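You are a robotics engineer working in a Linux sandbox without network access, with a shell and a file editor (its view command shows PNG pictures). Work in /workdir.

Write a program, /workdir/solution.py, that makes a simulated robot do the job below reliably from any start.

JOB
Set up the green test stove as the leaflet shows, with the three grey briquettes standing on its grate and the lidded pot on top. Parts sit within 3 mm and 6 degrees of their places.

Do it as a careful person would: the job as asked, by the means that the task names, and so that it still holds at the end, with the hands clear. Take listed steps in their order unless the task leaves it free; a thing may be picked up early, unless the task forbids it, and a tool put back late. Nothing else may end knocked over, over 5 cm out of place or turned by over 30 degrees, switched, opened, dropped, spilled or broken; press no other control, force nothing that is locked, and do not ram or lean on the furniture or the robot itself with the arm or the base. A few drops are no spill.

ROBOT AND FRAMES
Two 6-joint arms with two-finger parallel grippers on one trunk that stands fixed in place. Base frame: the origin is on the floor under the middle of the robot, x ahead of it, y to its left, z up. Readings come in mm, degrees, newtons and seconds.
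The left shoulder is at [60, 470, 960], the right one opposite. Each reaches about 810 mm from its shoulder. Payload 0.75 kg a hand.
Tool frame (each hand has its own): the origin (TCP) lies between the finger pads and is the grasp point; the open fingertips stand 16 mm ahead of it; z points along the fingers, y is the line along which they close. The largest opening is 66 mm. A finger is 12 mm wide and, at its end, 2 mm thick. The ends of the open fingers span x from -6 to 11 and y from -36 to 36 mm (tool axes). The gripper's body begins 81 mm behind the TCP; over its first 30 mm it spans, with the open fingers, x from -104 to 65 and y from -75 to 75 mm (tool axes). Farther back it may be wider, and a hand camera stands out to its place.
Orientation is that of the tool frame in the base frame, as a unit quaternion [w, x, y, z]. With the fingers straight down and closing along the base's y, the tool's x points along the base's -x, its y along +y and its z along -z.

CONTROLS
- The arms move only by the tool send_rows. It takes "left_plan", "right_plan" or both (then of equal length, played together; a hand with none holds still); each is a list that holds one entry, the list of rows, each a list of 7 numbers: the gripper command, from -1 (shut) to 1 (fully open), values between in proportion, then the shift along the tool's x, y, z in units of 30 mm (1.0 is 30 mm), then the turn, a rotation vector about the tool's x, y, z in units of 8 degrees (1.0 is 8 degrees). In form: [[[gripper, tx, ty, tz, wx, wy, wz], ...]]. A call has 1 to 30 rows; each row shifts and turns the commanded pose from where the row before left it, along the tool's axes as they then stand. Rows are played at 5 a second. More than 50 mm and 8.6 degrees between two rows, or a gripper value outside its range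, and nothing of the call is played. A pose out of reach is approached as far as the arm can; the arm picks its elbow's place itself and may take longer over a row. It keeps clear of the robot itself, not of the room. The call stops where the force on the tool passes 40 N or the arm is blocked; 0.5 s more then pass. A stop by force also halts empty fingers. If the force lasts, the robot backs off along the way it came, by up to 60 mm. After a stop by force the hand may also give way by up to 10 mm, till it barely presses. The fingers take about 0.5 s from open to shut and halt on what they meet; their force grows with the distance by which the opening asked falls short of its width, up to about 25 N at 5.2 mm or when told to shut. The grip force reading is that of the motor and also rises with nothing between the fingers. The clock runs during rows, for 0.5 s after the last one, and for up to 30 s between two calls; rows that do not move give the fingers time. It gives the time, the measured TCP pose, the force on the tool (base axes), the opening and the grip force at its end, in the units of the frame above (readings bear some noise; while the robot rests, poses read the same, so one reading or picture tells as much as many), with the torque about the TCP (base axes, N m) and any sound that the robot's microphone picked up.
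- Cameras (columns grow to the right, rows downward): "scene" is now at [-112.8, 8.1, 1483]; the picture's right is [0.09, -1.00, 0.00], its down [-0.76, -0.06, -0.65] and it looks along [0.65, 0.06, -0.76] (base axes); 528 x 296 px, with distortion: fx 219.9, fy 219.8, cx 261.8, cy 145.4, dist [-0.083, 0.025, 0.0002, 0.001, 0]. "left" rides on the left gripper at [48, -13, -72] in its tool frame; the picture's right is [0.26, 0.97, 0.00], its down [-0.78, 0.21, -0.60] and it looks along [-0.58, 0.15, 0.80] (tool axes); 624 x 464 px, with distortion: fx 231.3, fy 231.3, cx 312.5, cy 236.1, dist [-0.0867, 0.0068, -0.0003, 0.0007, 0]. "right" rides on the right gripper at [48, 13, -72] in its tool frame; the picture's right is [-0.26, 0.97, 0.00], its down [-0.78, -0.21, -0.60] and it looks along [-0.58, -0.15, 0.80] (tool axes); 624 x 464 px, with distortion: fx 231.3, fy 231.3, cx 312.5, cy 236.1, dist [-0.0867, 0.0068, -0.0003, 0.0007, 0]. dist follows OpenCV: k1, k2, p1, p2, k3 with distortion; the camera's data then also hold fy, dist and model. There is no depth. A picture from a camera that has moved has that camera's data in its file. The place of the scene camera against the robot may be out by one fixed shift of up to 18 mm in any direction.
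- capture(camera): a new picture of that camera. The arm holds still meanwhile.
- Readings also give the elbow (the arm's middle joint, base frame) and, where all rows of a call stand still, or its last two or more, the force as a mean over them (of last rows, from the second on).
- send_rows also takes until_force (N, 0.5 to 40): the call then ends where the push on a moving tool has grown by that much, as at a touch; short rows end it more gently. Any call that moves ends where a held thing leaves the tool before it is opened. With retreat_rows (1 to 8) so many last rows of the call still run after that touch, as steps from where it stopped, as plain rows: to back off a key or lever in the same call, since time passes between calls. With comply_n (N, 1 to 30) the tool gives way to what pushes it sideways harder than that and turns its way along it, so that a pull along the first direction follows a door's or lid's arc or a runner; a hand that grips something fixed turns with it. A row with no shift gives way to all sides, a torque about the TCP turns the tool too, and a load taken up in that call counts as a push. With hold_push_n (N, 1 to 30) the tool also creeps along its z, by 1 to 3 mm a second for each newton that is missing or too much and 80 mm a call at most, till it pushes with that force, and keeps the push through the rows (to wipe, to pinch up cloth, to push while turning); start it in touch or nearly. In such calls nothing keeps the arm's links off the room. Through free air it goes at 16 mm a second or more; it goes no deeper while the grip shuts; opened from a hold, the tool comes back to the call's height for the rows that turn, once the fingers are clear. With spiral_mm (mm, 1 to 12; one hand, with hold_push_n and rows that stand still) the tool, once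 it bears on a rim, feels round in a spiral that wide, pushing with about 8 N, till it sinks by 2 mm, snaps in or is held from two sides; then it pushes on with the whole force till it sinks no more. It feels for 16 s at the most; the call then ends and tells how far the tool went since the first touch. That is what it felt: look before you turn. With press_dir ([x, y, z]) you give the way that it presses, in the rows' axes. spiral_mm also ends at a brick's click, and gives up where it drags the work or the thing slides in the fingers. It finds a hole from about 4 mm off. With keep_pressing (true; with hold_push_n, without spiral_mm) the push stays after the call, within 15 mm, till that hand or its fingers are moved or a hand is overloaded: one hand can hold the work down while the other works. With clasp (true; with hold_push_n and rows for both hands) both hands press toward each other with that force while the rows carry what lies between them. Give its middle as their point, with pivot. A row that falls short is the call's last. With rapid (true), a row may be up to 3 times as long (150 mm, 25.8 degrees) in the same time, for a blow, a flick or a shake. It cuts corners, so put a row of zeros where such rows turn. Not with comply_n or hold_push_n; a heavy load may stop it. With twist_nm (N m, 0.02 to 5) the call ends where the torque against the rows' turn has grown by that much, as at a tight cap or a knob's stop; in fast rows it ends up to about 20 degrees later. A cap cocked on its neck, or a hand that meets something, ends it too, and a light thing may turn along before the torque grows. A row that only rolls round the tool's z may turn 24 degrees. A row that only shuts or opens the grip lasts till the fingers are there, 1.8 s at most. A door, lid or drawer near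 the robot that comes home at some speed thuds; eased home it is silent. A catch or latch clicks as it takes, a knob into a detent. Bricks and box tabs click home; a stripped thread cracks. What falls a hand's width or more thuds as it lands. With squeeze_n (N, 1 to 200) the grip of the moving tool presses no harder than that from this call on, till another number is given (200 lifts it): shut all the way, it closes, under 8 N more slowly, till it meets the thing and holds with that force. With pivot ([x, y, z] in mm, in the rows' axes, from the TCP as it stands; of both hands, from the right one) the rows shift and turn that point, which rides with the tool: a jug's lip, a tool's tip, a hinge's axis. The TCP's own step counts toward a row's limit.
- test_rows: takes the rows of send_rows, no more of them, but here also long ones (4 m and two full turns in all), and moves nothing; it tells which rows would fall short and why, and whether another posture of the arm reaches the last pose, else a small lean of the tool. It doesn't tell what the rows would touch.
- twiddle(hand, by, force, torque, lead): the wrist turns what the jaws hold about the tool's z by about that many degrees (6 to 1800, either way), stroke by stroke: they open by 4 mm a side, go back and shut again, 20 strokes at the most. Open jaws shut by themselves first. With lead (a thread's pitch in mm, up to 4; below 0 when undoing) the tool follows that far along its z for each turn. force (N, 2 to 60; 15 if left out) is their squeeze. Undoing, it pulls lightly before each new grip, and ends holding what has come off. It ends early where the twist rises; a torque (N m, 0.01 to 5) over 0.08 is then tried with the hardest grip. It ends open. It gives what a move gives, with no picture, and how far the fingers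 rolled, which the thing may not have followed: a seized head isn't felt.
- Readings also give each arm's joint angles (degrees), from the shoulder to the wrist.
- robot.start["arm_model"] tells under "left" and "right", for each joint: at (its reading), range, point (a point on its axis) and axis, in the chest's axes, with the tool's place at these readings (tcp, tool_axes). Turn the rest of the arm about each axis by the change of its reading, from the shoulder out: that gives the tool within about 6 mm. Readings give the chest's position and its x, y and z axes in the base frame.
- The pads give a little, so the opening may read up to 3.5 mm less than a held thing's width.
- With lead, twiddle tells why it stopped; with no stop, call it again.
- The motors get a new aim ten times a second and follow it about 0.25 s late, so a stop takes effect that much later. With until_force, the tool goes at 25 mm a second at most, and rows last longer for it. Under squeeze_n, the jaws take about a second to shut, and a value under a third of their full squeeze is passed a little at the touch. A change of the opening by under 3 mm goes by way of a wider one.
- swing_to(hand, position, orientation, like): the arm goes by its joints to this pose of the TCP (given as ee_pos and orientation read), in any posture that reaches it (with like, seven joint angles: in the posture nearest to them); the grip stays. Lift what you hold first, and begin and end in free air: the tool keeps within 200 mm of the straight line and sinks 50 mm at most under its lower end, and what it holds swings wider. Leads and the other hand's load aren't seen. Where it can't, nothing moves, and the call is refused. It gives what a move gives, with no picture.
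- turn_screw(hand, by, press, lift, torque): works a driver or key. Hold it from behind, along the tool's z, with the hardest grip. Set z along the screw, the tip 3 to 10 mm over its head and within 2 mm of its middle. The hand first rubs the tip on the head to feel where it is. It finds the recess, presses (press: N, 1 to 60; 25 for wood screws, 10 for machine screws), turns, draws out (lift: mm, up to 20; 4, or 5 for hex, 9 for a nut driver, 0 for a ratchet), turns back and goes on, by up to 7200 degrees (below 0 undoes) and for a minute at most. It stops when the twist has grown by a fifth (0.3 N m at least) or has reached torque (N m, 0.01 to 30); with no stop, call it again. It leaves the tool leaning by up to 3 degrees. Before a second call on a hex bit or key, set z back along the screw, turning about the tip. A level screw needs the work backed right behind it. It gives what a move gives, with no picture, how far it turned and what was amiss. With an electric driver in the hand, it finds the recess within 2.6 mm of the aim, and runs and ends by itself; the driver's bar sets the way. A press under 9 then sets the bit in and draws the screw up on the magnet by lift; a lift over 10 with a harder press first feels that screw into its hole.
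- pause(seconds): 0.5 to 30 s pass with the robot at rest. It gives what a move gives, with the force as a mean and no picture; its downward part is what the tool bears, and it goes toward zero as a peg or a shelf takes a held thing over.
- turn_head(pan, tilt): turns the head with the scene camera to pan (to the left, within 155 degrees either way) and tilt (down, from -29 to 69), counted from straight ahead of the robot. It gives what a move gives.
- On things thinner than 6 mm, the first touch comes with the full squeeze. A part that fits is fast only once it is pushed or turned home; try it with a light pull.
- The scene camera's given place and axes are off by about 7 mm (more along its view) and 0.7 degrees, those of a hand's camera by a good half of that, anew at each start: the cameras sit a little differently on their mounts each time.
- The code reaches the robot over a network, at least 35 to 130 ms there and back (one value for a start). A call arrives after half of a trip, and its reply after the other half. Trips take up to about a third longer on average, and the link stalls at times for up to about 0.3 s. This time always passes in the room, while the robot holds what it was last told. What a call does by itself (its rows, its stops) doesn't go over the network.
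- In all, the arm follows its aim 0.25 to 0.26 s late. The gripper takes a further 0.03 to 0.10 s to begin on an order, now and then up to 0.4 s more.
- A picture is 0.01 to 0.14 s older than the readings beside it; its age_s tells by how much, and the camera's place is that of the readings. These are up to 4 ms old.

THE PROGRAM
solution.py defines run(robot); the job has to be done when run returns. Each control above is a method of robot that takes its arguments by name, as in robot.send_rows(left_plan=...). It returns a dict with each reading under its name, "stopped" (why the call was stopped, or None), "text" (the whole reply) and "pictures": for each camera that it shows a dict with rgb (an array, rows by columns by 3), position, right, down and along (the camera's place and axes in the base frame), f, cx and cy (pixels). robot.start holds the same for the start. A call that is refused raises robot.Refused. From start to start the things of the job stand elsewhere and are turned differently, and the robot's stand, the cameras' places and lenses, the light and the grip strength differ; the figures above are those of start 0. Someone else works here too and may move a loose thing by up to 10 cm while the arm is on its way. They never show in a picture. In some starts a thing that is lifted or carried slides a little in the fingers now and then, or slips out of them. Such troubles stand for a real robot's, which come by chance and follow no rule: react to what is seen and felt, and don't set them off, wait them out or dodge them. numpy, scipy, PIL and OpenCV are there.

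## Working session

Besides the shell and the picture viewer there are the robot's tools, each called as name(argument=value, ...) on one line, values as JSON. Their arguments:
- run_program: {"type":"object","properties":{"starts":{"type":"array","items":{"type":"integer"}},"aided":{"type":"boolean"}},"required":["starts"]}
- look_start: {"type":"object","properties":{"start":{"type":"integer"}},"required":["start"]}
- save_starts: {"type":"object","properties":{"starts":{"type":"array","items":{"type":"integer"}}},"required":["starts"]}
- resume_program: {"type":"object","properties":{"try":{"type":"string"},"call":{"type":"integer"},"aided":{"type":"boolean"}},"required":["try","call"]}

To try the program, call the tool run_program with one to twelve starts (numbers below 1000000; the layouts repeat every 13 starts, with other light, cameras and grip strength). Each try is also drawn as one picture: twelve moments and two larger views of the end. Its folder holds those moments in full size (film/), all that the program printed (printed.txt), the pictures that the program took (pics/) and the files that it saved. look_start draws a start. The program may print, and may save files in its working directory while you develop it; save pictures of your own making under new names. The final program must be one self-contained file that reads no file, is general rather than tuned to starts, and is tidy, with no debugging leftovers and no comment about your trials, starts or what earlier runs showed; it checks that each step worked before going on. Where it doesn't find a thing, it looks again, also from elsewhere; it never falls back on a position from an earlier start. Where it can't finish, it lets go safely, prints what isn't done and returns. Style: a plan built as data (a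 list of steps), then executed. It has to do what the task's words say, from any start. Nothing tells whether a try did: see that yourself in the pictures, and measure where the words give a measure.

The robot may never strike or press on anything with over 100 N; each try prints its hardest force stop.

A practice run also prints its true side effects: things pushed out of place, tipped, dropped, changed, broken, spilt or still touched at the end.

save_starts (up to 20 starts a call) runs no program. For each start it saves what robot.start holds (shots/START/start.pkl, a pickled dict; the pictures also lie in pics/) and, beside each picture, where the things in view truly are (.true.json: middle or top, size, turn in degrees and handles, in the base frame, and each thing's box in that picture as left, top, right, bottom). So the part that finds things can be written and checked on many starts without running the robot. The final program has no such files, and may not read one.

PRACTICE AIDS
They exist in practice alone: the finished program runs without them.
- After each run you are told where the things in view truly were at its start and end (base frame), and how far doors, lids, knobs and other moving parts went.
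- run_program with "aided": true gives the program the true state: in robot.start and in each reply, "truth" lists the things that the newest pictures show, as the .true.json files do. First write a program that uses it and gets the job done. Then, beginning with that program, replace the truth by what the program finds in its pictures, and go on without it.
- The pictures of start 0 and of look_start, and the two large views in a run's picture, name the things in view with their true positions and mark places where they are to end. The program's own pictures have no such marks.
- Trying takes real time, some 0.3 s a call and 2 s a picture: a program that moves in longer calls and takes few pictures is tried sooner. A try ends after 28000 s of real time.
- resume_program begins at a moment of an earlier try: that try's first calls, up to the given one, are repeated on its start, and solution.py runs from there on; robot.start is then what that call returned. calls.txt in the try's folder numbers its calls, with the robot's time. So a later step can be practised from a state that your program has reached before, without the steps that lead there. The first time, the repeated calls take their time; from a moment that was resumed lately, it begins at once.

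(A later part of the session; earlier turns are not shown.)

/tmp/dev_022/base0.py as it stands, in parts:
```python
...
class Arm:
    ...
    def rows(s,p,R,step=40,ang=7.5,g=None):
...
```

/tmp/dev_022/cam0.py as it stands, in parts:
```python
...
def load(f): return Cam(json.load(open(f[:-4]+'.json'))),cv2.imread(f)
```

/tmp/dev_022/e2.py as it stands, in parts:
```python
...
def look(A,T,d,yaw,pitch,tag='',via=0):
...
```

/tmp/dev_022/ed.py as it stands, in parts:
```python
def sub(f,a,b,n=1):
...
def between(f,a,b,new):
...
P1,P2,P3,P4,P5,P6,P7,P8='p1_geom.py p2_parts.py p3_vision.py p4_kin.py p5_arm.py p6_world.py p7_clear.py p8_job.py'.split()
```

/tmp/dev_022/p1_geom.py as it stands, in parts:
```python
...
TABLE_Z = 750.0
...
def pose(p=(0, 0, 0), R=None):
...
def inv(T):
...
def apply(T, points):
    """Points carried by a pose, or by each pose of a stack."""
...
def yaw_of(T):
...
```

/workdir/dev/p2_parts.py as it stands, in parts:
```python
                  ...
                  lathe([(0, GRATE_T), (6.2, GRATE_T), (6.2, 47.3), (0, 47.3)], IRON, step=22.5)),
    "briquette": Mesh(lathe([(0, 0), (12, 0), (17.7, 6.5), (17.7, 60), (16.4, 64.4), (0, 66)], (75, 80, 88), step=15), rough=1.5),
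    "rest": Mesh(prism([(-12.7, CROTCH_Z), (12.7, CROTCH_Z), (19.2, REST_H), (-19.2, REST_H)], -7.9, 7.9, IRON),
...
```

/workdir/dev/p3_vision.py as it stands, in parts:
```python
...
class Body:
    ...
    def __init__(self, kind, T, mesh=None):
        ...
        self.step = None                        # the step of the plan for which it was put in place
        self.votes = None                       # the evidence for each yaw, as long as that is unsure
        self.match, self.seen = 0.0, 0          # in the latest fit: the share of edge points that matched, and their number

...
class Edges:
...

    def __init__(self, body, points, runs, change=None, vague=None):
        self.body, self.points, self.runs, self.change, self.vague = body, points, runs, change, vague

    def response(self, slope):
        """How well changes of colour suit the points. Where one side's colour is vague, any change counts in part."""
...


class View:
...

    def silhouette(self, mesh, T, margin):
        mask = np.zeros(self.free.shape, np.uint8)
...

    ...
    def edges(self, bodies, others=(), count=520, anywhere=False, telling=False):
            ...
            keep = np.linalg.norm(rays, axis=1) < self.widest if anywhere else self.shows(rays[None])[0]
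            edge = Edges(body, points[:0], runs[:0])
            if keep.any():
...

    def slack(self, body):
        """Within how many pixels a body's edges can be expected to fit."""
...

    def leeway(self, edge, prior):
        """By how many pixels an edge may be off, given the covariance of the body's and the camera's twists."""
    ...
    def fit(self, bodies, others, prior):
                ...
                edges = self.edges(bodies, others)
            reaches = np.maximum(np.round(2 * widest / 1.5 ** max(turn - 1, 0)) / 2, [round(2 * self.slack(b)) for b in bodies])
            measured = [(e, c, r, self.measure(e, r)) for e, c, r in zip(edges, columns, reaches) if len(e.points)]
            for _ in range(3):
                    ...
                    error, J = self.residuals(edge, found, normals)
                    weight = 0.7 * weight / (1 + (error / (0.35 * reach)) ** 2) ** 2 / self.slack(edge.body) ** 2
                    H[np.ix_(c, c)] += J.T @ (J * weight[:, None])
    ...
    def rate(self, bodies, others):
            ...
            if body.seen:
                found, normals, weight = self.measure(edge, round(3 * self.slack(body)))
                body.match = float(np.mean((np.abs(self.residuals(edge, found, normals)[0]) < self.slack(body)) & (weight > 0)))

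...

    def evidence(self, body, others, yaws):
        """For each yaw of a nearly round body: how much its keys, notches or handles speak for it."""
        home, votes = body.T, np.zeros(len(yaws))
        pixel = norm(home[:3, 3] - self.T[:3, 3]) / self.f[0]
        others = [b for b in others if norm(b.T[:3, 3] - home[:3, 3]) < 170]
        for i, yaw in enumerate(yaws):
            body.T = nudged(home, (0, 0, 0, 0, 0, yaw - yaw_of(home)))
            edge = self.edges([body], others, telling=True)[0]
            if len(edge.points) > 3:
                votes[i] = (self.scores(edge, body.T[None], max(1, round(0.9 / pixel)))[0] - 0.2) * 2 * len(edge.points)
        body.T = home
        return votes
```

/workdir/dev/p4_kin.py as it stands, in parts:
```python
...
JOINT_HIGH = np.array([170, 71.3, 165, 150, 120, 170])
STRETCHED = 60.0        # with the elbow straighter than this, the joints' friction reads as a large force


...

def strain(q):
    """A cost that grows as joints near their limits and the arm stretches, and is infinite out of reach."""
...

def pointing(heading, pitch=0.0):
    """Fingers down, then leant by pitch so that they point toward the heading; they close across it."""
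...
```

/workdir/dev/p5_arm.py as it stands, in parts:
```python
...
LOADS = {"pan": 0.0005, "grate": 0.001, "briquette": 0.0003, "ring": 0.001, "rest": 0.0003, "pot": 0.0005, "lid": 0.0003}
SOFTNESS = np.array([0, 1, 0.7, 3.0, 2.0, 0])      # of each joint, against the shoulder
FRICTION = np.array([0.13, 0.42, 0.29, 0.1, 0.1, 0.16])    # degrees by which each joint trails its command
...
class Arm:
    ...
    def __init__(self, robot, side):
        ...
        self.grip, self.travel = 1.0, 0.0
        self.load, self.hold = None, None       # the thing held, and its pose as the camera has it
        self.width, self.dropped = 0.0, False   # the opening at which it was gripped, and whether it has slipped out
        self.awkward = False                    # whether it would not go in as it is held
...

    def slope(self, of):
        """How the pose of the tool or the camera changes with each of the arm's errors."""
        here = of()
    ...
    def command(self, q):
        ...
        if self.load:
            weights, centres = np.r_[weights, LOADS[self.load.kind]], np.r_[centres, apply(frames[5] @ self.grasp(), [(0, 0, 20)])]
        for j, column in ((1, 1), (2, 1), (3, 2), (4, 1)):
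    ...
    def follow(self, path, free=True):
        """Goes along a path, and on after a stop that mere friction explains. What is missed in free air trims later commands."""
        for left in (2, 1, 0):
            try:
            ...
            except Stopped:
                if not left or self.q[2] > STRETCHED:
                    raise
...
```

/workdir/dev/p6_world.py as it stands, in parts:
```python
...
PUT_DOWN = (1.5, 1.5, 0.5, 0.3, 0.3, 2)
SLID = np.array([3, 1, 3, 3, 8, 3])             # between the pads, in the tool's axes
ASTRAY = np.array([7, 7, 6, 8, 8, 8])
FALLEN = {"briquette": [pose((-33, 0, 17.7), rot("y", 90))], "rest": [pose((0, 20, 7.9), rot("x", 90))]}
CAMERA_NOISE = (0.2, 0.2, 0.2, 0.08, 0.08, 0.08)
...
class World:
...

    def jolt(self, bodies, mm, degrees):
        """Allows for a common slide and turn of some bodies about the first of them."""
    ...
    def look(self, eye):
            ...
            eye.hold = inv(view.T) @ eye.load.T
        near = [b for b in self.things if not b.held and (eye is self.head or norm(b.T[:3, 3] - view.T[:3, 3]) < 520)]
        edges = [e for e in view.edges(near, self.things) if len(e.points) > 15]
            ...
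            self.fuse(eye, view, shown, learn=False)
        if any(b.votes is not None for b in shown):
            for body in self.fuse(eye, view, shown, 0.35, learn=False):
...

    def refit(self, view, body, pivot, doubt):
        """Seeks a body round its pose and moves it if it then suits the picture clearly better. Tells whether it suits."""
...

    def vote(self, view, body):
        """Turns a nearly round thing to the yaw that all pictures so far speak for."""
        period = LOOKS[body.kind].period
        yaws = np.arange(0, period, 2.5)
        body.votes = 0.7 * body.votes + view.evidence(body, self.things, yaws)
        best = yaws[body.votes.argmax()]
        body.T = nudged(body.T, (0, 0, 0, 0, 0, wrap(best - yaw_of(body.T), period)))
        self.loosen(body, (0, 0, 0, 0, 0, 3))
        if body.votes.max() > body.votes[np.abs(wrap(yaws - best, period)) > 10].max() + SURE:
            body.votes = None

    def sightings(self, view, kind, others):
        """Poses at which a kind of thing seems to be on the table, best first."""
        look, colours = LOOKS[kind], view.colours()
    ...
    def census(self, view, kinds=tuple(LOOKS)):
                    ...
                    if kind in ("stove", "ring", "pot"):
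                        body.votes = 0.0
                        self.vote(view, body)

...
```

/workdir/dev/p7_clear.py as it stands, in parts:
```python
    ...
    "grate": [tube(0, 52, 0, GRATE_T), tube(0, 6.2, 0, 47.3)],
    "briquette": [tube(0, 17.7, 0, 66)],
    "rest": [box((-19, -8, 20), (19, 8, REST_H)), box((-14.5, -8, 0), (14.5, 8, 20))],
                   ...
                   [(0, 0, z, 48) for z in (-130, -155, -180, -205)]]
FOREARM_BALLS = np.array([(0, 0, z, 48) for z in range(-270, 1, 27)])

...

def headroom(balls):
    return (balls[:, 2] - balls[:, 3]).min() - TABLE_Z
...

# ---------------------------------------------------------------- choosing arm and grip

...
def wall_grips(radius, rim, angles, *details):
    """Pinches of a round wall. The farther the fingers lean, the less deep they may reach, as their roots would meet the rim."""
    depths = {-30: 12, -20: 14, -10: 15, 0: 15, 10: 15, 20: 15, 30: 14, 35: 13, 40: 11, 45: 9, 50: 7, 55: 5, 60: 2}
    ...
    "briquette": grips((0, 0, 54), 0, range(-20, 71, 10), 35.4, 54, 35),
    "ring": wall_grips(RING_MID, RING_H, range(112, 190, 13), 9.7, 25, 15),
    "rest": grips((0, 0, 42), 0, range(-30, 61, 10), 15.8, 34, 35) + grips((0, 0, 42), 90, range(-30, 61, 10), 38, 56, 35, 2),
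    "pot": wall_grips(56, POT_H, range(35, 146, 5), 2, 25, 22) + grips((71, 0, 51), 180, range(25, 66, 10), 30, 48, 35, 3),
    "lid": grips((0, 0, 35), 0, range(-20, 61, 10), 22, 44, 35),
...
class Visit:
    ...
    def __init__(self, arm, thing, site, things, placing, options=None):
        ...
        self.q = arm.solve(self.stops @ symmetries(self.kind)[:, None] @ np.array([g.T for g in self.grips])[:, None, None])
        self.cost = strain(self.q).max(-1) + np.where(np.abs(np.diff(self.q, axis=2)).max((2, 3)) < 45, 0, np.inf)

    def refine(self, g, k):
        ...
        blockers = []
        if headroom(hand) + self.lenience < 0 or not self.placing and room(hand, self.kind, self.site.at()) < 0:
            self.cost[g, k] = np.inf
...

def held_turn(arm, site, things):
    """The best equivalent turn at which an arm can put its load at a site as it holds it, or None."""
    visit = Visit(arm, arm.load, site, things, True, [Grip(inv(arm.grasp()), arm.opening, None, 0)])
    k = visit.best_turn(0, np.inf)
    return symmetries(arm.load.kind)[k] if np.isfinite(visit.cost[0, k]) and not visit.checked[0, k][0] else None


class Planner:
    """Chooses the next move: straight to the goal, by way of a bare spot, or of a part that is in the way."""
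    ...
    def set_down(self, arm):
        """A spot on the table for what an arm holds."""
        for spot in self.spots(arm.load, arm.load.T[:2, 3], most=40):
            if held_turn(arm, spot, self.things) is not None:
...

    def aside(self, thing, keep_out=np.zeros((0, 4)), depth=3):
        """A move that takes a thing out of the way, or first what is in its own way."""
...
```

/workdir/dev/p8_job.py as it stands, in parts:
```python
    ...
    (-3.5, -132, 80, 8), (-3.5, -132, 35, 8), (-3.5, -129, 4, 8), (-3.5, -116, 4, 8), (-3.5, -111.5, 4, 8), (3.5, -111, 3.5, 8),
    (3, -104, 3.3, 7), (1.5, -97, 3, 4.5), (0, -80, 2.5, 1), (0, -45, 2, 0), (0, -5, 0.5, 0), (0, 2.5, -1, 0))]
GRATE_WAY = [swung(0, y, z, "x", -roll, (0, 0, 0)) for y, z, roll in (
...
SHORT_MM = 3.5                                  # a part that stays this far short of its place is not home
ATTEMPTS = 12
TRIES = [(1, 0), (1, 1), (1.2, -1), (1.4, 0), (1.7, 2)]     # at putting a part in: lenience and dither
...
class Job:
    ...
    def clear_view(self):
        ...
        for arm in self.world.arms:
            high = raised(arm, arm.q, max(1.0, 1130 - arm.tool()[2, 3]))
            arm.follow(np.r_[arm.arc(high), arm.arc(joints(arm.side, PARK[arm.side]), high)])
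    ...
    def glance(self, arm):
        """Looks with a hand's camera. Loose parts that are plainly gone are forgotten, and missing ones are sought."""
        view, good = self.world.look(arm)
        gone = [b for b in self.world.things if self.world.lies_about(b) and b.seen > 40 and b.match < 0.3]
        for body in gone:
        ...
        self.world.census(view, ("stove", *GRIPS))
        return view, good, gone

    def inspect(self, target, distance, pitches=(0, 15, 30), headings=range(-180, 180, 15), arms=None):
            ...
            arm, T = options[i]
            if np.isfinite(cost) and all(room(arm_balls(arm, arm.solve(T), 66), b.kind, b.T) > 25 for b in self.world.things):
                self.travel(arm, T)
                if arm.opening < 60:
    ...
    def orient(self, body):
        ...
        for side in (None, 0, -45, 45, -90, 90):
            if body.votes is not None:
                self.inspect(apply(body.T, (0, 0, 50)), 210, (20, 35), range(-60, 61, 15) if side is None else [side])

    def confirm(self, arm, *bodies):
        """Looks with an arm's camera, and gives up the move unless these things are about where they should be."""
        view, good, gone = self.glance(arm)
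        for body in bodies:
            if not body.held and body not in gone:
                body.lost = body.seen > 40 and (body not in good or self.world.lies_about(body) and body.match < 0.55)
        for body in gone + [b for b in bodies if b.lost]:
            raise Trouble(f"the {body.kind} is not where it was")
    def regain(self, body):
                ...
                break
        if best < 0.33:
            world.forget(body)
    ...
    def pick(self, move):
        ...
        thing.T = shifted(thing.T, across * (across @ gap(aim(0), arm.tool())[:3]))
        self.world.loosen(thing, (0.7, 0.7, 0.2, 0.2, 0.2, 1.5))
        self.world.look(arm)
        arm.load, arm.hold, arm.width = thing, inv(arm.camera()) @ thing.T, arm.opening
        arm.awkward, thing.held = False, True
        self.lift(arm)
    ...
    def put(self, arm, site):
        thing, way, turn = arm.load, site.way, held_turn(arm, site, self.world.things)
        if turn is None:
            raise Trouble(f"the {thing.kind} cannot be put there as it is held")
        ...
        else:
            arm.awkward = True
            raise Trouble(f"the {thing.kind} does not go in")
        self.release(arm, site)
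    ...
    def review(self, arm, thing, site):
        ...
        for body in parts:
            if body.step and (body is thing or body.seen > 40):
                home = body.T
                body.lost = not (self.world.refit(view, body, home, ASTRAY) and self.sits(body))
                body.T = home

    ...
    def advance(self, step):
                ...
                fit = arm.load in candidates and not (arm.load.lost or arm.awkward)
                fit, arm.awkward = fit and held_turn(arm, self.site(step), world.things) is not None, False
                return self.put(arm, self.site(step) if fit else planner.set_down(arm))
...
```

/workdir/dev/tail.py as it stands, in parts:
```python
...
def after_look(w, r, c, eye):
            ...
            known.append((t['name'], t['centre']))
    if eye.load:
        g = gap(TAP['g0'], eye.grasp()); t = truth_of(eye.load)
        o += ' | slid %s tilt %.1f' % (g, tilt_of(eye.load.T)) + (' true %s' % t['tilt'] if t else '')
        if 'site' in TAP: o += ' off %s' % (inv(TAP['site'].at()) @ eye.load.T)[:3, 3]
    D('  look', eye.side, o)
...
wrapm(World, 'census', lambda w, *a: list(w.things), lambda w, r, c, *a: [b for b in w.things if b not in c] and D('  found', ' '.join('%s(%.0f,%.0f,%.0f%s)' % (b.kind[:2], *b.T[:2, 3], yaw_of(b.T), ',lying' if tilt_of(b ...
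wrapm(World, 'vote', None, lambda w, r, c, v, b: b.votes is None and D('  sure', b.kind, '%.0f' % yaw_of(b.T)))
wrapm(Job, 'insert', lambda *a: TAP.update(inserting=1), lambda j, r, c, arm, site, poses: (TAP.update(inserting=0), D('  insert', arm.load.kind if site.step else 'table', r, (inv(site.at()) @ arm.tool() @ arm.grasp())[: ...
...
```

View /workdir/pics/m.png

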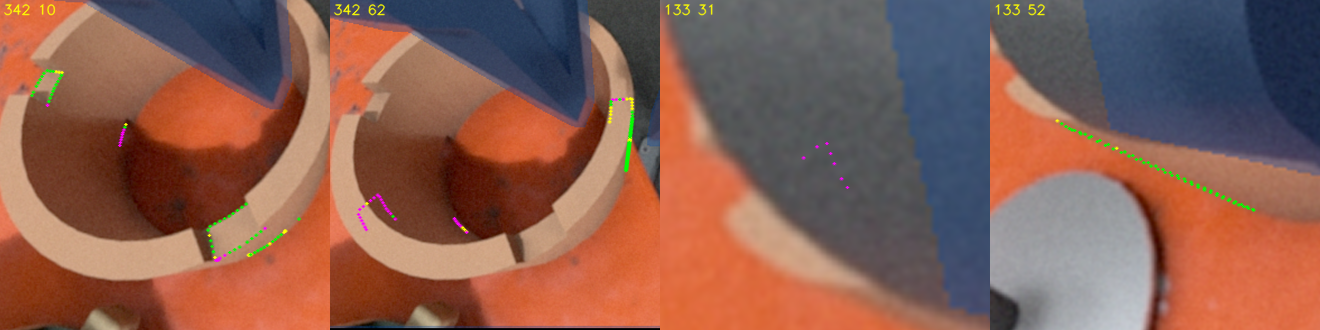

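```bash
cd /workdir && cp -r dev /tmp/dev_023 && cat > /tmp/e.py <<'E'
exec(open('dev/ed.py').read())
sub(P2,"[(0, 0), (12, 0), (17.7, 6.5), (17.7, 60), (16.4, 64.4), (0, 66)]","[(0, 0), (12.3, 0), (18.1, 6.3), (18.5, 60), (16.2, 64.2), (0, 65.8)]")
s=open('dev/'+P3).read(); i=s.index("    def evidence(")
s=s[:i]+'''    def evidence(self, body, others, yaws):
        """For each yaw of a nearly round body: how much its keys, notches or handles speak for it."""
        home, votes = body.T, np.zeros(len(yaws))
        pixel = norm(home[:3, 3] - self.T[:3, 3]) / self.f[0]
        others = [b for b in others if b.held or norm(b.T[:3, 3] - home[:3, 3]) < 170]

        def outline(yaw, **how):
            body.T = nudged(home, (0, 0, 0, 0, 0, yaw - yaw_of(home)))
            edge = self.edges([body], others, 1500, **how)[0]
            return edge, tuple(np.round(self.pixels(self.rays(apply(body.T, edge.points)))).astype(int).T[::-1])

        layers = np.zeros((5, *self.free.shape), np.uint8)
        for layer, yaw in zip(layers, np.arange(0, 120, 24)):
            layer[outline(yaw)[1]] = 1
        always = sum(cv2.dilate(layer, np.ones((5, 5))) for layer in layers) > 3
        for i, yaw in enumerate(yaws):
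            edge, at = outline(yaw, telling=True)
            edge = edge.part(~always[at])
            if len(edge.points) > 3:
                votes[i] = (self.scores(edge, body.T[None], max(1, round(0.9 / pixel)))[0] - 0.2) * 2 * len(edge.points)
        body.T = home
        return votes
'''
open('dev/'+P3,'w').write(s)
sub(P3,'''    def response(self, slope):''','''    def part(self, keep):
        return Edges(self.body, self.points[keep], self.runs[keep], self.change[keep], self.vague[keep])

    def response(self, slope):''')
sub(P3,"def __init__(self, body, points, runs, change=None, vague=None):","def __init__(self, body, points, runs, change, vague):")
sub(P3,"edge = Edges(body, points[:0], runs[:0])","edge = Edges(body, points[:0], runs[:0], points[:0], np.zeros(0))")
between(P3,"    def slack(self, body):","    def leeway(",'''    def slack(self, edge):
        """Within how many pixels each edge point can be expected to fit."""
        depth = apply(inv(self.T) @ edge.body.T, edge.points)[:, 2]
        return np.maximum(edge.body.mesh.rough * self.f[0] / np.maximum(depth, 50), 1.0)

''')
sub(P3,'''            reaches = np.maximum(np.round(2 * widest / 1.5 ** max(turn - 1, 0)) / 2, [round(2 * self.slack(b)) for b in bodies])
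''','''            reaches = np.maximum(np.round(2 * widest / 1.5 ** max(turn - 1, 0)) / 2, [self.reach(e, 2) for e in edges])
''')
sub(P3,"/ self.slack(edge.body) ** 2","/ self.slack(edge) ** 2")
sub(P3,"self.measure(edge, round(3 * self.slack(body)))","self.measure(edge, self.reach(edge, 3))")
sub(P3,"< self.slack(body)) &","< self.slack(edge)) &")
sub(P3,"    def leeway(",'''    def reach(self, edge, slacks):
        return round(slacks * np.median(np.r_[self.slack(edge), 1]))

    def leeway(''')
E
cat dev/ed.py | head -12; python3 /tmp/e.py && cat > dev/s4.py <<'E'
exec(open('dev/vis.py').read())
import collections
NAME={v:k for k,v in KIND.items()}; S=collections.defaultdict(list)
for s in sys.argv[1:]:
    R=Run('023_start'+s)
    for n in sorted(R.snaps)[::2]:
        if R.snaps[n][1]=='scene' and n>20: continue
        W,v=R.view(n)
        for b in W.things:
            t=[t for t in R.snaps[n][4] if t['name']==NAME[b.kind]]
            if b.kind in('ring','pot') and t and W.lies_about(b) and b.seen>20 and b.match>0.35 and norm(b.T[:2,3]-t[0]['centre'][:2])<25:
                p=LOOKS[b.kind].period; yaws=np.arange(0,p,2.5); e=v.evidence(b,W.things,yaws); i=e.argmax()
                S[b.kind].append((norm(b.T[:3,3]-v.T[:3,3]),abs(wrap(yaws[i]-t[0]['yaw'],p)),e[i]-e[np.abs(wrap(yaws-yaws[i],p))>10].max()))
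for k,v in S.items():
    v=np.array(v)
    for lo,hi in ((0,250),(250,350),(350,2000)):
        m=(v[:,0]>lo)&(v[:,0]<=hi); g=v[:,1]<6
        print(k,lo,'right',(m&g).sum(),'lead quartiles',np.percentile(np.r_[v[m&g,2],0],[25,50,75]).round(),'wrong',(m&~g).sum(),'top leads',np.sort(v[m&~g,2])[::-1][:4].round())
E
export OMP_NUM_THREADS=1; (python3 dev/s4.py 26 27 28 29 30 31 > /tmp/o1 2>&1 & python3 dev/s4.py 32 33 34 35 36 38 > /tmp/o2 2>&1; wait); cat /tmp/o1 /tmp/o2
```

```text
def sub(f,a,b,n=1):
    f='/workdir/dev/'+f; s=open(f).read(); assert s.count(a)==n,(f,a,s.count(a)); open(f,'w').write(s.replace(a,b))
def between(f,a,b,new):
    f='/workdir/dev/'+f; s=open(f).read(); i=s.index(a); j=s.index(b,i) if b else len(s); open(f,'w').write(s[:i]+new+s[j:])
P1,P2,P3,P4,P5,P6,P7,P8='p1_geom.py p2_parts.py p3_vision.py p4_kin.py p5_arm.py p6_world.py p7_clear.py p8_job.py'.split()
ring 0 right 62 lead quartiles [ 7. 12. 21.] wrong 16 top leads [15.  2.  2.  0.]
ring 250 right 70 lead quartiles [ 3.  7. 12.] wrong 27 top leads [21. 15. 15. 13.]
ring 350 right 30 lead quartiles [ 5.  7. 10.] wrong 5 top leads [4. 1. 1. 0.]
pot 0 right 8 lead quartiles [14. 21. 30.] wrong 3 top leads [0. 0. 0.]
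pot 250 right 34 lead quartiles [ 7. 20. 30.] wrong 5 top leads [1. 0. 0. 0.]
pot 350 right 65 lead quartiles [ 8. 17. 23.] wrong 23 top leads [11.  5.  5.  5.]
ring 0 right 54 lead quartiles [ 9. 16. 25.] wrong 10 top leads [0. 0. 0. 0.]
ring 250 right 70 lead quartiles [ 3.  6. 15.] wrong 26 top leads [15. 10.  6.  3.]
ring 350 right 18 lead quartiles [ 3.  5. 10.] wrong 4 top leads [4. 4. 1. 0.]
pot 0 right 13 lead quartiles [24. 37. 51.] wrong 1 top leads [0.]
pot 250 right 47 lead quartiles [18. 23. 27.] wrong 8 top leads [3. 1. 0. 0.]
pot 350 right 91 lead quartiles [10. 16. 23.] wrong 29 top leads [9. 8. 7. 5.]
```

```bash
cd /workdir && ls shots | head -3; python3 - <<'E'
import json,glob,re
k=set()
for f in glob.glob('/workdir/shots/*/pics/*.true.json')+glob.glob('/workdir/start0/pics/*.json'):
    d=json.load(open(f))
    for t in (d if isinstance(d,list) else d.get('things',d.get('truth',[d]))): k|=set(t)
print(k)
for f in sorted(glob.glob('/workdir/runs/023_*/diag.txt')):
    s=open(f).read(); s=s[:s.index('lay the grate')]
    last=[l for l in s.split('\n') if 'aim [' in l or 'STOPPED' in l][-2:]
    print(f[-11:-9],[ 'STOP' if 'STOP' in l else re.findall(r'at (\[.*?\])',l)[0] for l in last], re.findall(r'PUT pan.*(bel .*)',s)[-1], re.findall(r'slid (\[.*?\])',s)[-1])
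E
```

```text
0
1
10
{'fy', 'size', 'yaw', 'dist', 'foot_top_z', 'right', 'tilt', 'along', 'position', 'box', 'model', 'cy', 'down', 'f', 'age_s', 'name', 'cx', 'centre'}
26 ['[-0.1 -5.   2.7]', 'STOP'] bel [-0.8  1.2] true [-2.2  0.7] [-1.1  0.1 -0.7 -0.1 -0.5 -0.2]
27 ['[ 1.1 -2.9  4.3]', 'STOP'] bel [ 0.4 -0.1] true [-1.5  0. ] [-0.9 -0.3 -1.   0.3 -1.1  0.1]
28 ['[ 0.3 -2.3  3.2]', 'STOP'] bel [ 0.2 -0.8] true [-2.2 -0.7] [-0.5 -0.1 -0.8 -0.1 -0.3  0.4]
29 ['[-1.1 -3.9  3.3]', '[-1.3 -1.1  1.8]'] bel [ 0.2 -0. ] true [-0.8  0.7] [-1.6 -0.2 -1.1 -0.2 -0.9  0.2]
30 ['[-0.7 -3.6  2.6]', '[-0.5 -0.3  2. ]'] bel [0.1 1.2] true [-1.5  1.4] [-1.3  1.  -0.5 -0.6 -0.6 -0.1]
31 ['[ 0.  -3.6  3.9]', '[-1.   0.1  2.1]'] bel [ 0.5 -0.6] true [-0.7 -0.7] [ 0.6 -0.3  0.4 -0.2  2.   0.4]
32 ['[-2.4 -4.1  5.6]', '[-2.2 -0.2  1.8]'] bel [-0.1  1.2] true [-1.5  1.4] [-0.5  0.3 -0.8 -0.5 -0.5 -0.1]
33 ['[-1.  -3.2  3.4]', '[-1.1  0.4  0.6]'] bel [0.2 0.9] true [-1.5  1.4] [-3.1 -0.1  0.6 -0.7 -0.9 -0. ]
34 ['[ 0.2 -3.4  2.3]', 'STOP'] bel [ 0.8 -0.4] true [-0.7  0.7] [-0. -0.  0.  0. -0.  0.]
35 ['[-0.3 -3.6  2.1]', 'STOP'] bel [0.  0.1] true [-1.5 -0. ] [-0.  0. -0.  0.  0.  0.]
36 ['[-0.4 -4.7  0.7]', 'STOP'] bel [-1.5  0.8] true [-2.9  1.4] [-0.8  0.1 -0.6 -0.1  0.1 -0. ]
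38 ['[-0.3 -4.1  3.3]', 'STOP'] bel [0.3 0.8] true [-0.7  0.7] [-0.9 -0.3 -0.8  0.2 -0.8  0.1]
```

```bash
cd /workdir && cat > /tmp/a.py <<'E'
exec(open('dev/vis.py').read())
for d in sorted(glob.glob('runs/023_*')):
    R=Run(d[5:]); L=open(d+'/diag.txt').read().split('\n')
    for i,l in enumerate(L):
        if 'PICK pot' in l:
            lk=[int(x.split()[0]) for x in L[i:i+9] if ' look ' in x][:4]
            if len(lk)<4: continue
            ty=[[t['yaw'] for t in R.snaps[n][4] if 'test pot' in t['name']] for n in lk]
            W,e=R.world(lk[2]); p=W.of_kind('pot')[0]; W.picture(e); g=inv(p.T)@e.tool()
            if e.opening<5 and ty[1] and ty[3]:
                off=wrap(yaw_of(p.T)-ty[1][0],180); a=np.degrees(np.arctan2(g[1,1],g[0,1]))+off; t=wrap(ty[3][0]-ty[1][0],180)
                print(d[-2:],'closing %.1f'%(a%180),'pitch %.0f'%tilt_of(g@np.diag([1,1,-1,1])),'turn',t,'after %.1f'%((a-t)%180),'mod15 %.1f'%((a-t)%15),'open',e.opening)
E
cp /tmp/dev_023/p3_vision.py /tmp/p3_old.py; python3 /tmp/a.py
```

```text
28 closing 65.1 pitch 20 turn 3.0 after 62.1 mod15 2.1 open 2.4
29 closing 59.0 pitch 0 turn 3.0 after 56.0 mod15 11.0 open 1.2
30 closing 134.2 pitch 55 turn -3.0 after 137.2 mod15 2.2 open 4.2
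30 closing 59.1 pitch 20 turn 3.0 after 56.1 mod15 11.1 open 1.5
32 closing 94.8 pitch 0 turn -3.0 after 97.8 mod15 7.8 open 1.9
33 closing 135.6 pitch 30 turn 0.0 after 135.6 mod15 0.6 open 3.1
33 closing 145.5 pitch 0 turn -1.0 after 146.5 mod15 11.5 open 1.4
33 closing 146.3 pitch 0 turn 0.0 after 146.3 mod15 11.3 open 1.4
35 closing 118.6 pitch 10 turn -5.0 after 123.6 mod15 3.6 open 1.2
36 closing 135.1 pitch 35 turn 2.0 after 133.1 mod15 13.1 open 3.5
38 closing 35.0 pitch 35 turn -1.0 after 36.0 mod15 6.0 open 1.5
38 closing 49.7 pitch 10 turn -2.0 after 51.7 mod15 6.7 open 2.1
```

```bash
cd /workdir && sed -i "s/PICK pot/PICK ring/; s/test pot/fire ring/; s/of_kind('pot')/of_kind('ring')/; s/,180)/,120)/g; s/%180/%120/g; s/e.opening<5/e.opening<14/; s/'mod15 %.1f'%((a-t)%15),//; s/inv(p.T)@e.tool()/inv(p.T)@e.tool(); u=g[:3,1]*np.sign(g[:3,1]@(g[:3,3]*(1,1,0)))/; s/np.arctan2(g\[1,1\],g\[0,1\])/np.arctan2(u[1],u[0])/" /tmp/a.py && python3 /tmp/a.py | sort -k9 -n
```

```text
27 closing 7.5 pitch 0 turn -1.0 after 8.5 open 8.6
27 closing 8.8 pitch 0 turn 0.0 after 8.8 open 8.6
27 closing 12.1 pitch 0 turn 3.0 after 9.1 open 8.6
27 closing 8.1 pitch 0 turn -1.0 after 9.1 open 8.6
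27 closing 8.3 pitch 10 turn -1.0 after 9.3 open 8.6
35 closing 17.2 pitch 0 turn 2.0 after 15.2 open 9.6
33 closing 19.0 pitch 0 turn -2.0 after 21.0 open 9.9
27 closing 23.1 pitch 0 turn -4.0 after 27.1 open 9.2
31 closing 30.0 pitch 0 turn 1.0 after 29.0 open 8.6
38 closing 57.0 pitch 0 turn -1.0 after 58.0 open 9.7
31 closing 111.2 pitch 0 turn 3.0 after 108.2 open 8.7
35 closing 111.1 pitch 10 turn 2.0 after 109.1 open 8.7
36 closing 111.5 pitch 0 turn 2.0 after 109.5 open 8.8
36 closing 111.6 pitch 0 turn 2.0 after 109.6 open 8.8
32 closing 112.0 pitch 10 turn 2.0 after 110.0 open 8.6
38 closing 112.0 pitch 10 turn 2.0 after 110.0 open 8.6
29 closing 111.4 pitch 30 turn 1.0 after 110.4 open 8.7
30 closing 112.4 pitch 40 turn 2.0 after 110.4 open 8.9
33 closing 113.0 pitch 0 turn 2.0 after 111.0 open 8.5
```

```bash
cd /workdir
cat > /tmp/e.py <<'E'
exec(open('dev/ed.py').read())
# --- vision
sub(P3,'''        self.votes = None                       # the evidence for each yaw, as long as that is unsure
''','''        self.votes, self.sure = None, True      # if nearly round: the evidence for each turn from its yaw, and whether that is settled
''')
sub(P3,'''    def evidence(self, body, others, yaws):
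        """For each yaw of a nearly round body: how much its keys, notches or handles speak for it."""
        home, votes = body.T, np.zeros(len(yaws))''','''    def evidence(self, body, others, yaws):
        """For each turn of a nearly round body: how much its keys, notches or handles speak for it."""
        home, votes = body.T, np.zeros(len(yaws))''')
sub(P3,"yaw - yaw_of(home)))","yaw))")
sub(P3,'''    def silhouette(self''','''    def plain(self, body):
        """Whether a body that was just rated is in plain view."""
        middle = self.rays(apply(body.T, [[(0, 0, 25)]]))
        return body.seen > 40 and norm(middle) < 1.1 and self.shows(middle).all()

    def silhouette(self''')
# --- kinematics
sub(P4,"STRETCHED = 60.0        # with the elbow straighter than this, the joints' friction reads as a large force\n","")
between(P4,"def strain(q):","def pointing",'''def drag(q, weight=0.0):
    """The force (N) that the joints' friction reads as; it grows with the load and as the elbow straightens."""
    return (17.5 + 6000 * weight) / np.sin(np.radians(np.clip(q[..., 2] - 11.2, 10, 90)))


def strain(q, weight=0.0):
    """A cost that grows as joints near their limits and the arm stretches, and is infinite out of reach."""
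    room = np.nan_to_num(np.minimum(q - JOINT_LOW, JOINT_HIGH - q), nan=-1)
    cost = 3 * (np.maximum(1 - room / (20, 18, 22, 60, 20, 50), 0) ** 2).sum(-1) + ((q[..., 3] / 90) ** 2 + (q[..., 5] / 250) ** 2)
    cost += (np.maximum(drag(q, weight) - 23, 0) / 6.5) ** 2 * (1 + (weight / 0.0009) ** 2)
    return np.where(room.min(-1) > 2, cost, np.inf)


''')
between(P5,"LOADS = ","SOFTNESS",'''LOADS = {"pan": 0.00046, "grate": 0.00078, "briquette": 0.00018, "ring": 0.0013, "rest": 0.0005, "pot": 0.00035, "lid": 0.0001}
''')
sub(P5,'''    def slope(self, of):
        """How the pose of the tool''','''    def weight(self):
        return LOADS[self.load.kind] if self.load else 0.0

    def slope(self, of):
        """How the pose of the tool''')
sub(P5,"np.r_[weights, LOADS[self.load.kind]]","np.r_[weights, self.weight()]")
sub(P5,'''        for left in (2, 1, 0):''','''        for left in (3, 2, 1, 0):''')
sub(P5,"if not left or self.q[2] > STRETCHED:","if not left or drag(self.q, self.weight()) < 24:")
sub(P5,'''        self.load, self.hold = None, None       # the thing held, and its pose as the camera has it
''','''        self.load = None                        # the thing held
        self.hold = self.first_hold = None      # its pose as the camera has it: now, and when it was gripped
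''')
# --- world
sub(P6,"SLID = np.array([3, 1, 3, 3, 8, 3])             # between the pads, in the tool's axes\n","""SLID = np.array([3, 1, 3, 3, 8, 3])             # between the pads, in the tool's axes
PINCHED = np.array([0.7, 0.7, 0.2, 0.2, 0.2, 2.5])      # as the jaws shut, about the upright through the TCP
""")
sub(P6,'''        if eye.load:
            eye.load.lost = not self.refit(view, eye.load, eye.tool(), SLID)
            eye.hold = inv(view.T) @ eye.load.T
''','''        if eye.load:
            self.track(eye, view)
''')
between(P6,"        if any(b.votes is not None for b in shown):","    def refit(",'''        voters = [b for b in shown if not b.sure or b.votes is not None and self.lies_about(b) and view.distance(b) < 260]
        for body in self.fuse(eye, view, shown, 0.35, learn=False) if voters else ():
            if body in voters:
                self.vote(view, body)
        return view, self.fuse(eye, view, shown)

    def track(self, arm, view):
        """Follows a load that slides in the fingers. A slide that a later picture does not bear out is taken back."""
        load = arm.load

        def match(hold):
            load.T = view.T @ hold
            view.rate([load], self.things)
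            return load.match

        load.T = view.T @ max((arm.first_hold, arm.hold), key=match)
        load.lost = not self.refit(view, load, arm.tool(), SLID)
        arm.hold = inv(view.T) @ load.T

''')
sub(P6,"norm(b.T[:3, 3] - view.T[:3, 3]) < 520","view.distance(b) < 520")
sub(P3,'''    def plain(self''','''    def distance(self, body):
        return norm(body.T[:3, 3] - self.T[:3, 3])

    def plain(self''')
sub(P3,"pixel = norm(home[:3, 3] - self.T[:3, 3]) / self.f[0]","pixel = self.distance(body) / self.f[0]",2)
between(P6,"    def vote(","    def sightings(",'''    def vote(self, view, body):
        """Turns a nearly round thing to the yaw that all pictures so far speak for."""
        period = LOOKS[body.kind].period
        yaws = wrap(np.arange(0, period, 2.5), period)
        votes = body.votes + view.evidence(body, self.things, yaws)
        best = votes.argmax()
        if abs(yaws[best]) > 3 or not body.sure:
            body.T, votes = nudged(body.T, (0, 0, 0, 0, 0, yaws[best])), np.roll(votes, -best)
            self.loosen(body, (0, 0, 0, 0, 0, 3))
        body.votes = np.maximum(votes - votes.max(), -1.2 * SURE)
        body.sure = body.votes[np.abs(yaws) > 10].max() < -SURE

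''')
sub(P6,"body.votes = 0.0\n","body.votes, body.sure = 0.0, False\n")
# --- clearance
between(P7,"def headroom(balls):","# ---------------------------------------------------------------- choosing",'''def headroom(arm, balls):
    """The least gap between some balls and the table or the robot's trunk."""
    beyond = balls[:, [0, 2]] - arm.error[[6, 8]] - TRUNK_CORNER
    return (np.minimum(balls[:, 2] - TABLE_Z, outside(beyond)) - balls[:, 3]).min()


def raised(arm, q, height, thrift=np.inf):
    """Poses that hold the hand higher, drawn in as far as reach demands, or by thrift mm for each unit of strain saved."""
    T, pulls = shifted(arm.frames(q)[5], (0, 0, height)), np.arange(0, 260, 10)
    poses = nudged(T, np.outer(pulls, np.r_[unit((SHOULDER[arm.side] - T[:3, 3]) * (1, 1, 0)), 0, 0, 0]))
    options = arm.solve(poses)
    cost = pulls + thrift * np.where(np.abs(options - q).max(1) < 70, strain(options, arm.weight()), np.inf)
    return poses[cost.argmin()] if np.isfinite(cost.min()) else arm.frames(q)[5]


def route(arm, goal, things, ready):
    """A path of joint angles to a goal that keeps the arm and its load clear: up as far as need be, across, and down."""
    def gaps(q):
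        balls = arm_balls(arm, q, arm.opening)
        if arm.load:
            balls = np.r_[balls, placed(BALLS[arm.load.kind], arm.frames(q)[5] @ arm.grasp())]
        return np.array([headroom(arm, balls) - 12] + [room(balls, b.kind, b.T) for b in things if not b.held])

    def climbs(q):
        """Straight ways up that come no nearer to anything, each with its cost."""
        here, ways = gaps(q), [(0.0, np.array([q]))]
        for height, thrift in product((45, 100, 180), (40, 0.1)):
            way = np.r_[[q], arm.line(raised(arm, q, height, thrift), 35, arm.frames(q)[5])]
            if np.isfinite(way).all() and (gaps(way) > np.minimum(0.4 * here, here - 2)).all():
                ways.append((height / 40 + strain(way[-1], arm.weight()), way))
        return ways

    options = sorted(product(climbs(arm.q), climbs(goal)), key=lambda pair: pair[0][0] + pair[1][0])
    for wanted, between, ((_, up), (_, down)) in product((14, 5), ([], [ready]), options):
        stops = [up[-1], *between, down[-1]]
        if gaps(np.array(stops)).min() >= wanted:
            across = np.concatenate([arm.arc(b, a) for a, b in zip(stops, stops[1:])])
            if gaps(np.r_[across, (across[1:] + across[:-1]) / 2]).min() >= wanted:
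                return np.r_[up[1:], across, down[::-1][1:]]
    raise Trouble(f"there is no clear way for the {arm.side} arm")


''')
sub(P7,'''def raised(arm, q, height, thrift=np.inf):
    """Poses that hold the hand higher, drawn in as far as reach demands, or by thrift mm for each unit of strain saved."""''','''def raised(arm, q, height, thrift):
    """A pose that holds the hand higher, drawn in as far as reach demands, or by thrift mm for each unit of strain saved."""''')
sub(P7,"FOREARM_BALLS = ","TRUNK_CORNER = (170, 925)               # x and z of the trunk's upper front edge, with the margin that the robot keeps\nFOREARM_BALLS = ")
sub(P7,"if headroom(hand) + self.lenience","if headroom(self.arm, hand) + self.lenience")
sub(P7,"self.cost = strain(self.q).max(-1) +","self.cost = strain(self.q, LOADS[self.kind]).max(-1) +")
sub(P7,"range(112, 190, 13)","range(110, 191, 20)")
sub(P7,"range(35, 146, 5)","np.arange(33.75, 150, 22.5)")
sub(P7,'"""Pinches of a round wall. The farther the fingers lean, the less deep they may reach, as their roots would meet the rim."""','"""Pinches of a round wall at the angles of its flats. The farther the fingers lean, the less deep they may reach."""')
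sub(P7,'"briquette": [tube(0, 17.7, 0, 66)]','"briquette": [tube(0, 18, 0, 66)]')
between(P7,"def held_turn(","class Planner",'''def held_turn(arm, site, things):
    """The cost at which an arm can put its load at a site as it holds it, and the best equivalent turn for that."""
    visit = Visit(arm, arm.load, site, things, True, [Grip(inv(arm.grasp()), arm.opening, None, 0)])
    k = visit.best_turn(0, np.inf)
    return visit.cost[0, k] if (0, k) in visit.checked and not visit.checked[0, k][0] else np.inf, symmetries(arm.load.kind)[k]


''')
between(P7,"        for spot in self.spots(arm.load, arm.load.T","    def aside(",'''        def cost(spot):
            return held_turn(arm, spot, self.things)[0] + norm(spot.at()[:2, 3] - arm.load.T[:2, 3]) / 150

        best = min(self.spots(arm.load, arm.load.T[:2, 3], most=40), key=cost, default=None)
        if not best or np.isinf(cost(best)):
            raise Trouble(f"there is no place to put the {arm.load.kind} down")
        return best

''')
# --- job
sub(P8,"(0, 2.5, -1, 0))]","(0, 1.7, -1, 0))]")
sub(P8,"high = raised(arm, arm.q, max(1.0, 1130 - arm.tool()[2, 3]))","high = arm.solve(raised(arm, arm.q, max(1.0, 1130 - arm.tool()[2, 3]), 0.1))")
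sub(P8,"self.world.lies_about(b) and b.seen > 40 and b.match < 0.3]","self.world.lies_about(b) and view.plain(b) and b.match < ABSENT]")
sub(P8,"ATTEMPTS = 12","ABSENT = 0.27                                   # a thing whose edges match less than this is not there\nATTEMPTS = 12")
sub(P8,'''            if np.isfinite(cost) and all(room(arm_balls(arm, arm.solve(T), 66), b.kind, b.T) > 25 for b in self.world.things):
''','''            if np.isinf(cost):
                break
            balls = arm_balls(arm, arm.solve(T), 66)
            if min([headroom(arm, balls)] + [room(balls, b.kind, b.T) for b in self.world.things]) > 25:
''')
sub(P8,"            if body.votes is not None:\n","            if not body.sure:\n")
between(P8,"        view, good, gone = self.glance(arm)\n        for body in bodies:","        for body in gone + [",'''        view, gone = self.glance(arm)
        for body in bodies:
            if not body.held and body not in gone:
                body.lost = body.seen > 40 and body.match < (0.5 if self.world.lies_about(body) else ABSENT)
''')
sub(P8,"view, good = self.world.look(arm)","view = self.world.look(arm)[0]")
sub(P8,"return view, good, gone","return view, gone")
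sub(P8,"if best < 0.33:","if best < ABSENT:")
sub(P8,'''        self.world.loosen(thing, (0.7, 0.7, 0.2, 0.2, 0.2, 1.5))
        self.world.look(arm)
        arm.load, arm.hold, arm.width = thing, inv(arm.camera()) @ thing.T, arm.opening
''','''        self.world.loosen_about(thing, pose(arm.tool()[:3, 3]), PINCHED)
        self.world.look(arm)
        arm.load, arm.width = thing, arm.opening
        arm.hold = arm.first_hold = inv(arm.camera()) @ thing.T
''')
sub(P6,"    def jolt(self",'''    def loosen_about(self, body, pivot, doubt):
        self.P[np.ix_(self.rows[body], self.rows[body])] += spread(pivot, doubt, body.T)

    def jolt(self''')
sub(P8,'''        thing, way, turn = arm.load, site.way, held_turn(arm, site, self.world.things)
        if turn is None:''','''        thing, way, (cost, turn) = arm.load, site.way, held_turn(arm, site, self.world.things)
        if np.isinf(cost):''')
sub(P8,"fit and held_turn(arm, self.site(step), world.things) is not None, False","fit and np.isfinite(held_turn(arm, self.site(step), world.things)[0]), False")
sub(P8,'''            if body.step and (body is thing or body.seen > 40):
                home = body.T
                body.lost = not (self.world.refit(view, body, home, ASTRAY) and self.sits(body))
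''','''            if body.step and (body is thing or view.plain(body)):
                home = body.T
                self.world.refit(view, body, home, ASTRAY)
                body.lost = body.match < ABSENT or not self.sits(body)
''')
sub('tail.py',"b.votes is None and D('  sure', b.kind, '%.0f' % yaw_of(b.T)))","(c[0] != b.sure or b.sure and abs(wrap(c[1] - yaw_of(b.T), 360)) > 1) and D('  sure' if b.sure else '  unsure', b.kind, '%.0f' % yaw_of(b.T)))")
sub('tail.py',"wrapm(World, 'vote', None,","wrapm(World, 'vote', lambda w, v, b: (b.sure, yaw_of(b.T)),")
E
python3 /tmp/e.py && head -14 dev/p1_geom.py && cat dev/t10.py && cat dev/sum.py | head -5
```

```text
import math
from collections import Counter, namedtuple

import cv2
import numpy as np
from scipy.linalg import block_diag
from scipy.spatial.transform import Rotation

TABLE_Z = 750.0


# ---------------------------------------------------------------- rigid poses

def rot(axis, degrees):
exec(open('dev/t5.py').read().split("if __name__")[0])
def span(m,B):
    qs=[]
    for site,placing in ((Site(m.thing.T),False),(m.site,True)):
        v=Visit(m.arm,m.thing,site,B,placing,[m.grip])
        k=v.best_turn(0,np.inf); qs.append(v.q[0,k])
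    return '[%.0f|%.0f,%.0f]'%(qs[0][:,2].min(),qs[1][:,2].min(),max(qs[0][:,1].max(),qs[1][:,1].max()))
exec(sys.argv[1])
for n in (map(int,sys.argv[2:]) if sys.argv[2:] else sorted(L)):
    W=World(Fake(st)); S,B=layout(n); o=''; t=time.time()
    for step in PLAN:
      for att in range(5):
        if any(b.step is step for b in B): break
        site=Site(step.place,[b for b in B if b.kind==step.base][0],step); C=[b for b in B if b.kind==step.kind and not b.step]
        try: m=Planner(W.arms,B,bare_of(S,B)).next_move(C,site)
        except Trouble: o+=' %s:NONE'%step.kind[:2]; C[0].T=site.at(); C[0].step=step; break
        o+=' %s:%s%.0f/%.0f%s'%(m.thing.kind[:2],m.arm.side[0].upper(),tilt_of(m.grip.T@np.diag([1,1,-1,1])),m.cost,'e' if m.thing.kind in('rest','pot') and m.grip.width>25 else '')+span(m,B)+('' if m.site.step else '>(%.0f,%.0f)'%tuple(m.site.at()[:2,3]))
        m.thing.T=m.site.at(); m.thing.step=m.site.step
    print(n,o,'%.0fs'%(time.time()-t))
import sys,glob,re,collections
for d in sorted(glob.glob('/workdir/runs/%s_*'%sys.argv[1]),key=lambda d:int(re.findall(r'start(\d+)',d)[0])):
    try: L=open(d+'/diag.txt').read().split('\n')
    except OSError: print(d,'no diag'); continue
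    n=int(re.findall(r'start(\d+)',d)[0]); o=''; ev=[]
```

```bash
cd /workdir && cat > /tmp/e.py <<'E'
exec(open('dev/ed.py').read())
sub(P1,"from collections import Counter, namedtuple\n","from collections import Counter, namedtuple\nfrom itertools import product\n")
sub(P8,'''                body.lost = body.seen > 40 and body.match < (0.5 if self.world.lies_about(body) else ABSENT)
''','''                distinct = self.world.lies_about(body) or view.plain(body) and body.kind != "briquette"
                body.lost = body.seen > 40 and body.match < (0.48 if distinct else ABSENT)
''')
sub(P8,'''            arm.awkward = True
''','''            arm.awkward = site.base.lost = True
''')
E
python3 /tmp/e.py; export OMP_NUM_THREADS=1; (python3 dev/t10.py "" 0 1 2 3 4 5 6 > /tmp/o1 2>&1 & python3 dev/t10.py "" 7 8 9 10 11 12 > /tmp/o2 2>&1; wait); cat /tmp/o1 /tmp/o2 | sed -E 's/ (pa|gr|br|re|li):[LR][0-9]+\/[0-4]e?\[[^]]*\] / /g; s/ (pa|gr|br|re|li):[LR][0-9]+\/[0-4]e?\[[^]]*\] / /g;s/ (pa|gr|br|re|li):[LR][0-9]+\/[0-4]e?\[[^]]*\] / /g'
```

```text
0  br:R0/0[84|86,35]>(365,-125) pa:R15/7[139|58,54] br:R50/5[84|55,51] ri:R10/13[80|89,36]>(325,-30) ri:L20/5[82|85,36] re:L30/6[114|66,38] po:L35/4[57|86,54] li:R60/5[61|55,61] 4s
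1  br:R10/0[92|67,44]>(275,40) br:R50/5[81|55,51] ri:R10/13[75|89,38]>(325,-30) ri:L20/5[82|85,36] po:L20/2[60|75,49] li:R50/5[63|46,58] 4s
2  br:R0/0[91|130,31]>(275,-295) re:R10/0[81|76,41]>(280,5) br:R50/5[91|55,51] br:R0/7[70|87,42]>(285,-70) ri:R0/14[83|86,33]>(355,-45) ri:L20/6[73|85,40] po:L30/3[60|64,51] li:R50/5[67|46,56] 9s
3  pa:NONE br:R0/7[83|74,40]>(255,-10) ri:R0/13[81|95,35]>(290,-45) ri:L20/5[81|95,37] po:L10/1[67|72,44] 5s
4  br:R10/7[59|91,48]>(330,-75) ri:R50/18[96|68,42] re:L0/13[90|64,46]>(330,15) re:R50/7e[81|58,48] po:L55/22[38|83,68] 3s
5  br:R10/1[66|69,44]>(405,-60) pa:R15/6[123|58,54] br:R50/5[107|55,51] ri:R20/14[78|95,38]>(325,-30) ri:L20/5[82|85,36] re:L30/5[103|52,40] po:L10/4[63|52,46] li:R60/5[73|55,56] 3s
6  pa:NONE br:R50/6[108|49,54] br:R0/7[76|69,43]>(265,0) ri:L30/10[72|100,43] re:NONE po:L0/0[70|66,42] li:R60/5[72|54,57] 5s
7  br:R10/0[73|68,44]>(280,35) br:R50/5[73|55,51] ri:R10/13[77|89,37]>(325,-30) ri:L20/5[82|85,36] po:L40/6[60|55,53] li:R60/5[67|55,59] 4s
8  br:R0/0[78|96,38]>(435,-270) br:R10/1[63|83,46]>(405,-100) re:L0/0[70|80,44]>(335,70) pa:R30/11[132|47,62] br:R60/8[78|51,57] br:R10/7[67|72,44]>(335,-5) ri:L45/17[66|96,50] po:L35/6e[64|104,50] li:R50/11[52|77,63]>(375,-30) 12s
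9  re:R0/1[75|67,45]>(280,0) br:R50/5[99|55,51] br:R0/7[76|81,39]>(315,-65) ri:R20/16[82|93,36]>(355,-45) ri:L20/6[73|85,40] re:L30/6[102|65,39] po:L35/5e[61|106,52] li:R50/5[68|46,56] 5s
10  br:R10/0[84|72,42]>(275,25) ri:R0/12[81|88,35]>(325,-30) ri:L20/5[82|85,36] re:L10/5e[123|75,29] po:L40/6[53|55,57] li:R60/5[64|55,60] 3s
11  pa:NONE br:R0/7[90|79,37]>(260,-30) ri:R35/10[113|74,35] re:L0/6[108|47,40] re:NONE po:L25/4e[59|96,50] 8s
12  pa:L25/9[67|81,50]>(355,-60) br:R0/6[104|64,45]>(340,-25) br:R50/5[93|53,52] br:R0/7[73|69,43]>(330,-35) ri:R20/18[72|90,41]>(375,-30) ri:L30/7[83|82,37] re:L40/6[105|60,44] po:L35/24[37|62,62]>(380,-15) po:L20/1[78|63,40] li:R60/7[61|46,61] 4s
```

```bash
cd /workdir && cat > /tmp/a.py <<'E'
exec(open('dev/vis.py').read())
O=pickle.load(open('runs/027_start31/self.pkl','rb'))
arm=Run('023_start31').world(371,True)[1]; q0=arm.solve(shifted(arm.tool(),(0,0,-33))); arm.error=arm.error*0
BB=[(n+str(z),arm_balls(arm,joints('left',shifted(T,(-2.5,0,0))),33)) for s,n,y,z,hi,why,T in O if s=='left' and y==90 and 'body' in why]+[('fail',arm_balls(arm,q0,34))]
print([n for n,_ in BB]); res=[]
for X in range(140,200,3):
    for Z in range(815,900,3):
        g=np.array([(outside(B[:,[0,2]]-(X,Z))-B[:,3]).min() for n,B in BB]); res.append((g.std()+0.3*abs(g.max()),X,Z,g.round()))
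for r in sorted(res,key=lambda r:r[0])[:4]: print(r)
E
python3 /tmp/a.py
```

```text
['q0770', 'q0850', 'q30770', 'q30850', 's0770', 's0850', 's30770', 's30850', 'p0770', 'p0850', 'fail']
(np.float64(8.810933796624992), 182, 851, array([-21.,  -6., -26., -11., -10.,  -1., -26.,  -6., -10.,  -4., -21.]))
(np.float64(8.811517858662924), 179, 854, array([-24.,  -5., -23., -12., -13.,  -1., -23.,  -8., -13.,  -2., -24.]))
(np.float64(8.919885994518781), 182, 848, array([-18.,  -6., -26., -10.,  -7.,  -1., -26.,  -5.,  -7.,  -2., -19.]))
(np.float64(8.9476177181617), 182, 854, array([-24.,  -8., -26., -14., -13.,  -2., -26.,  -9., -13.,  -4., -24.]))
```

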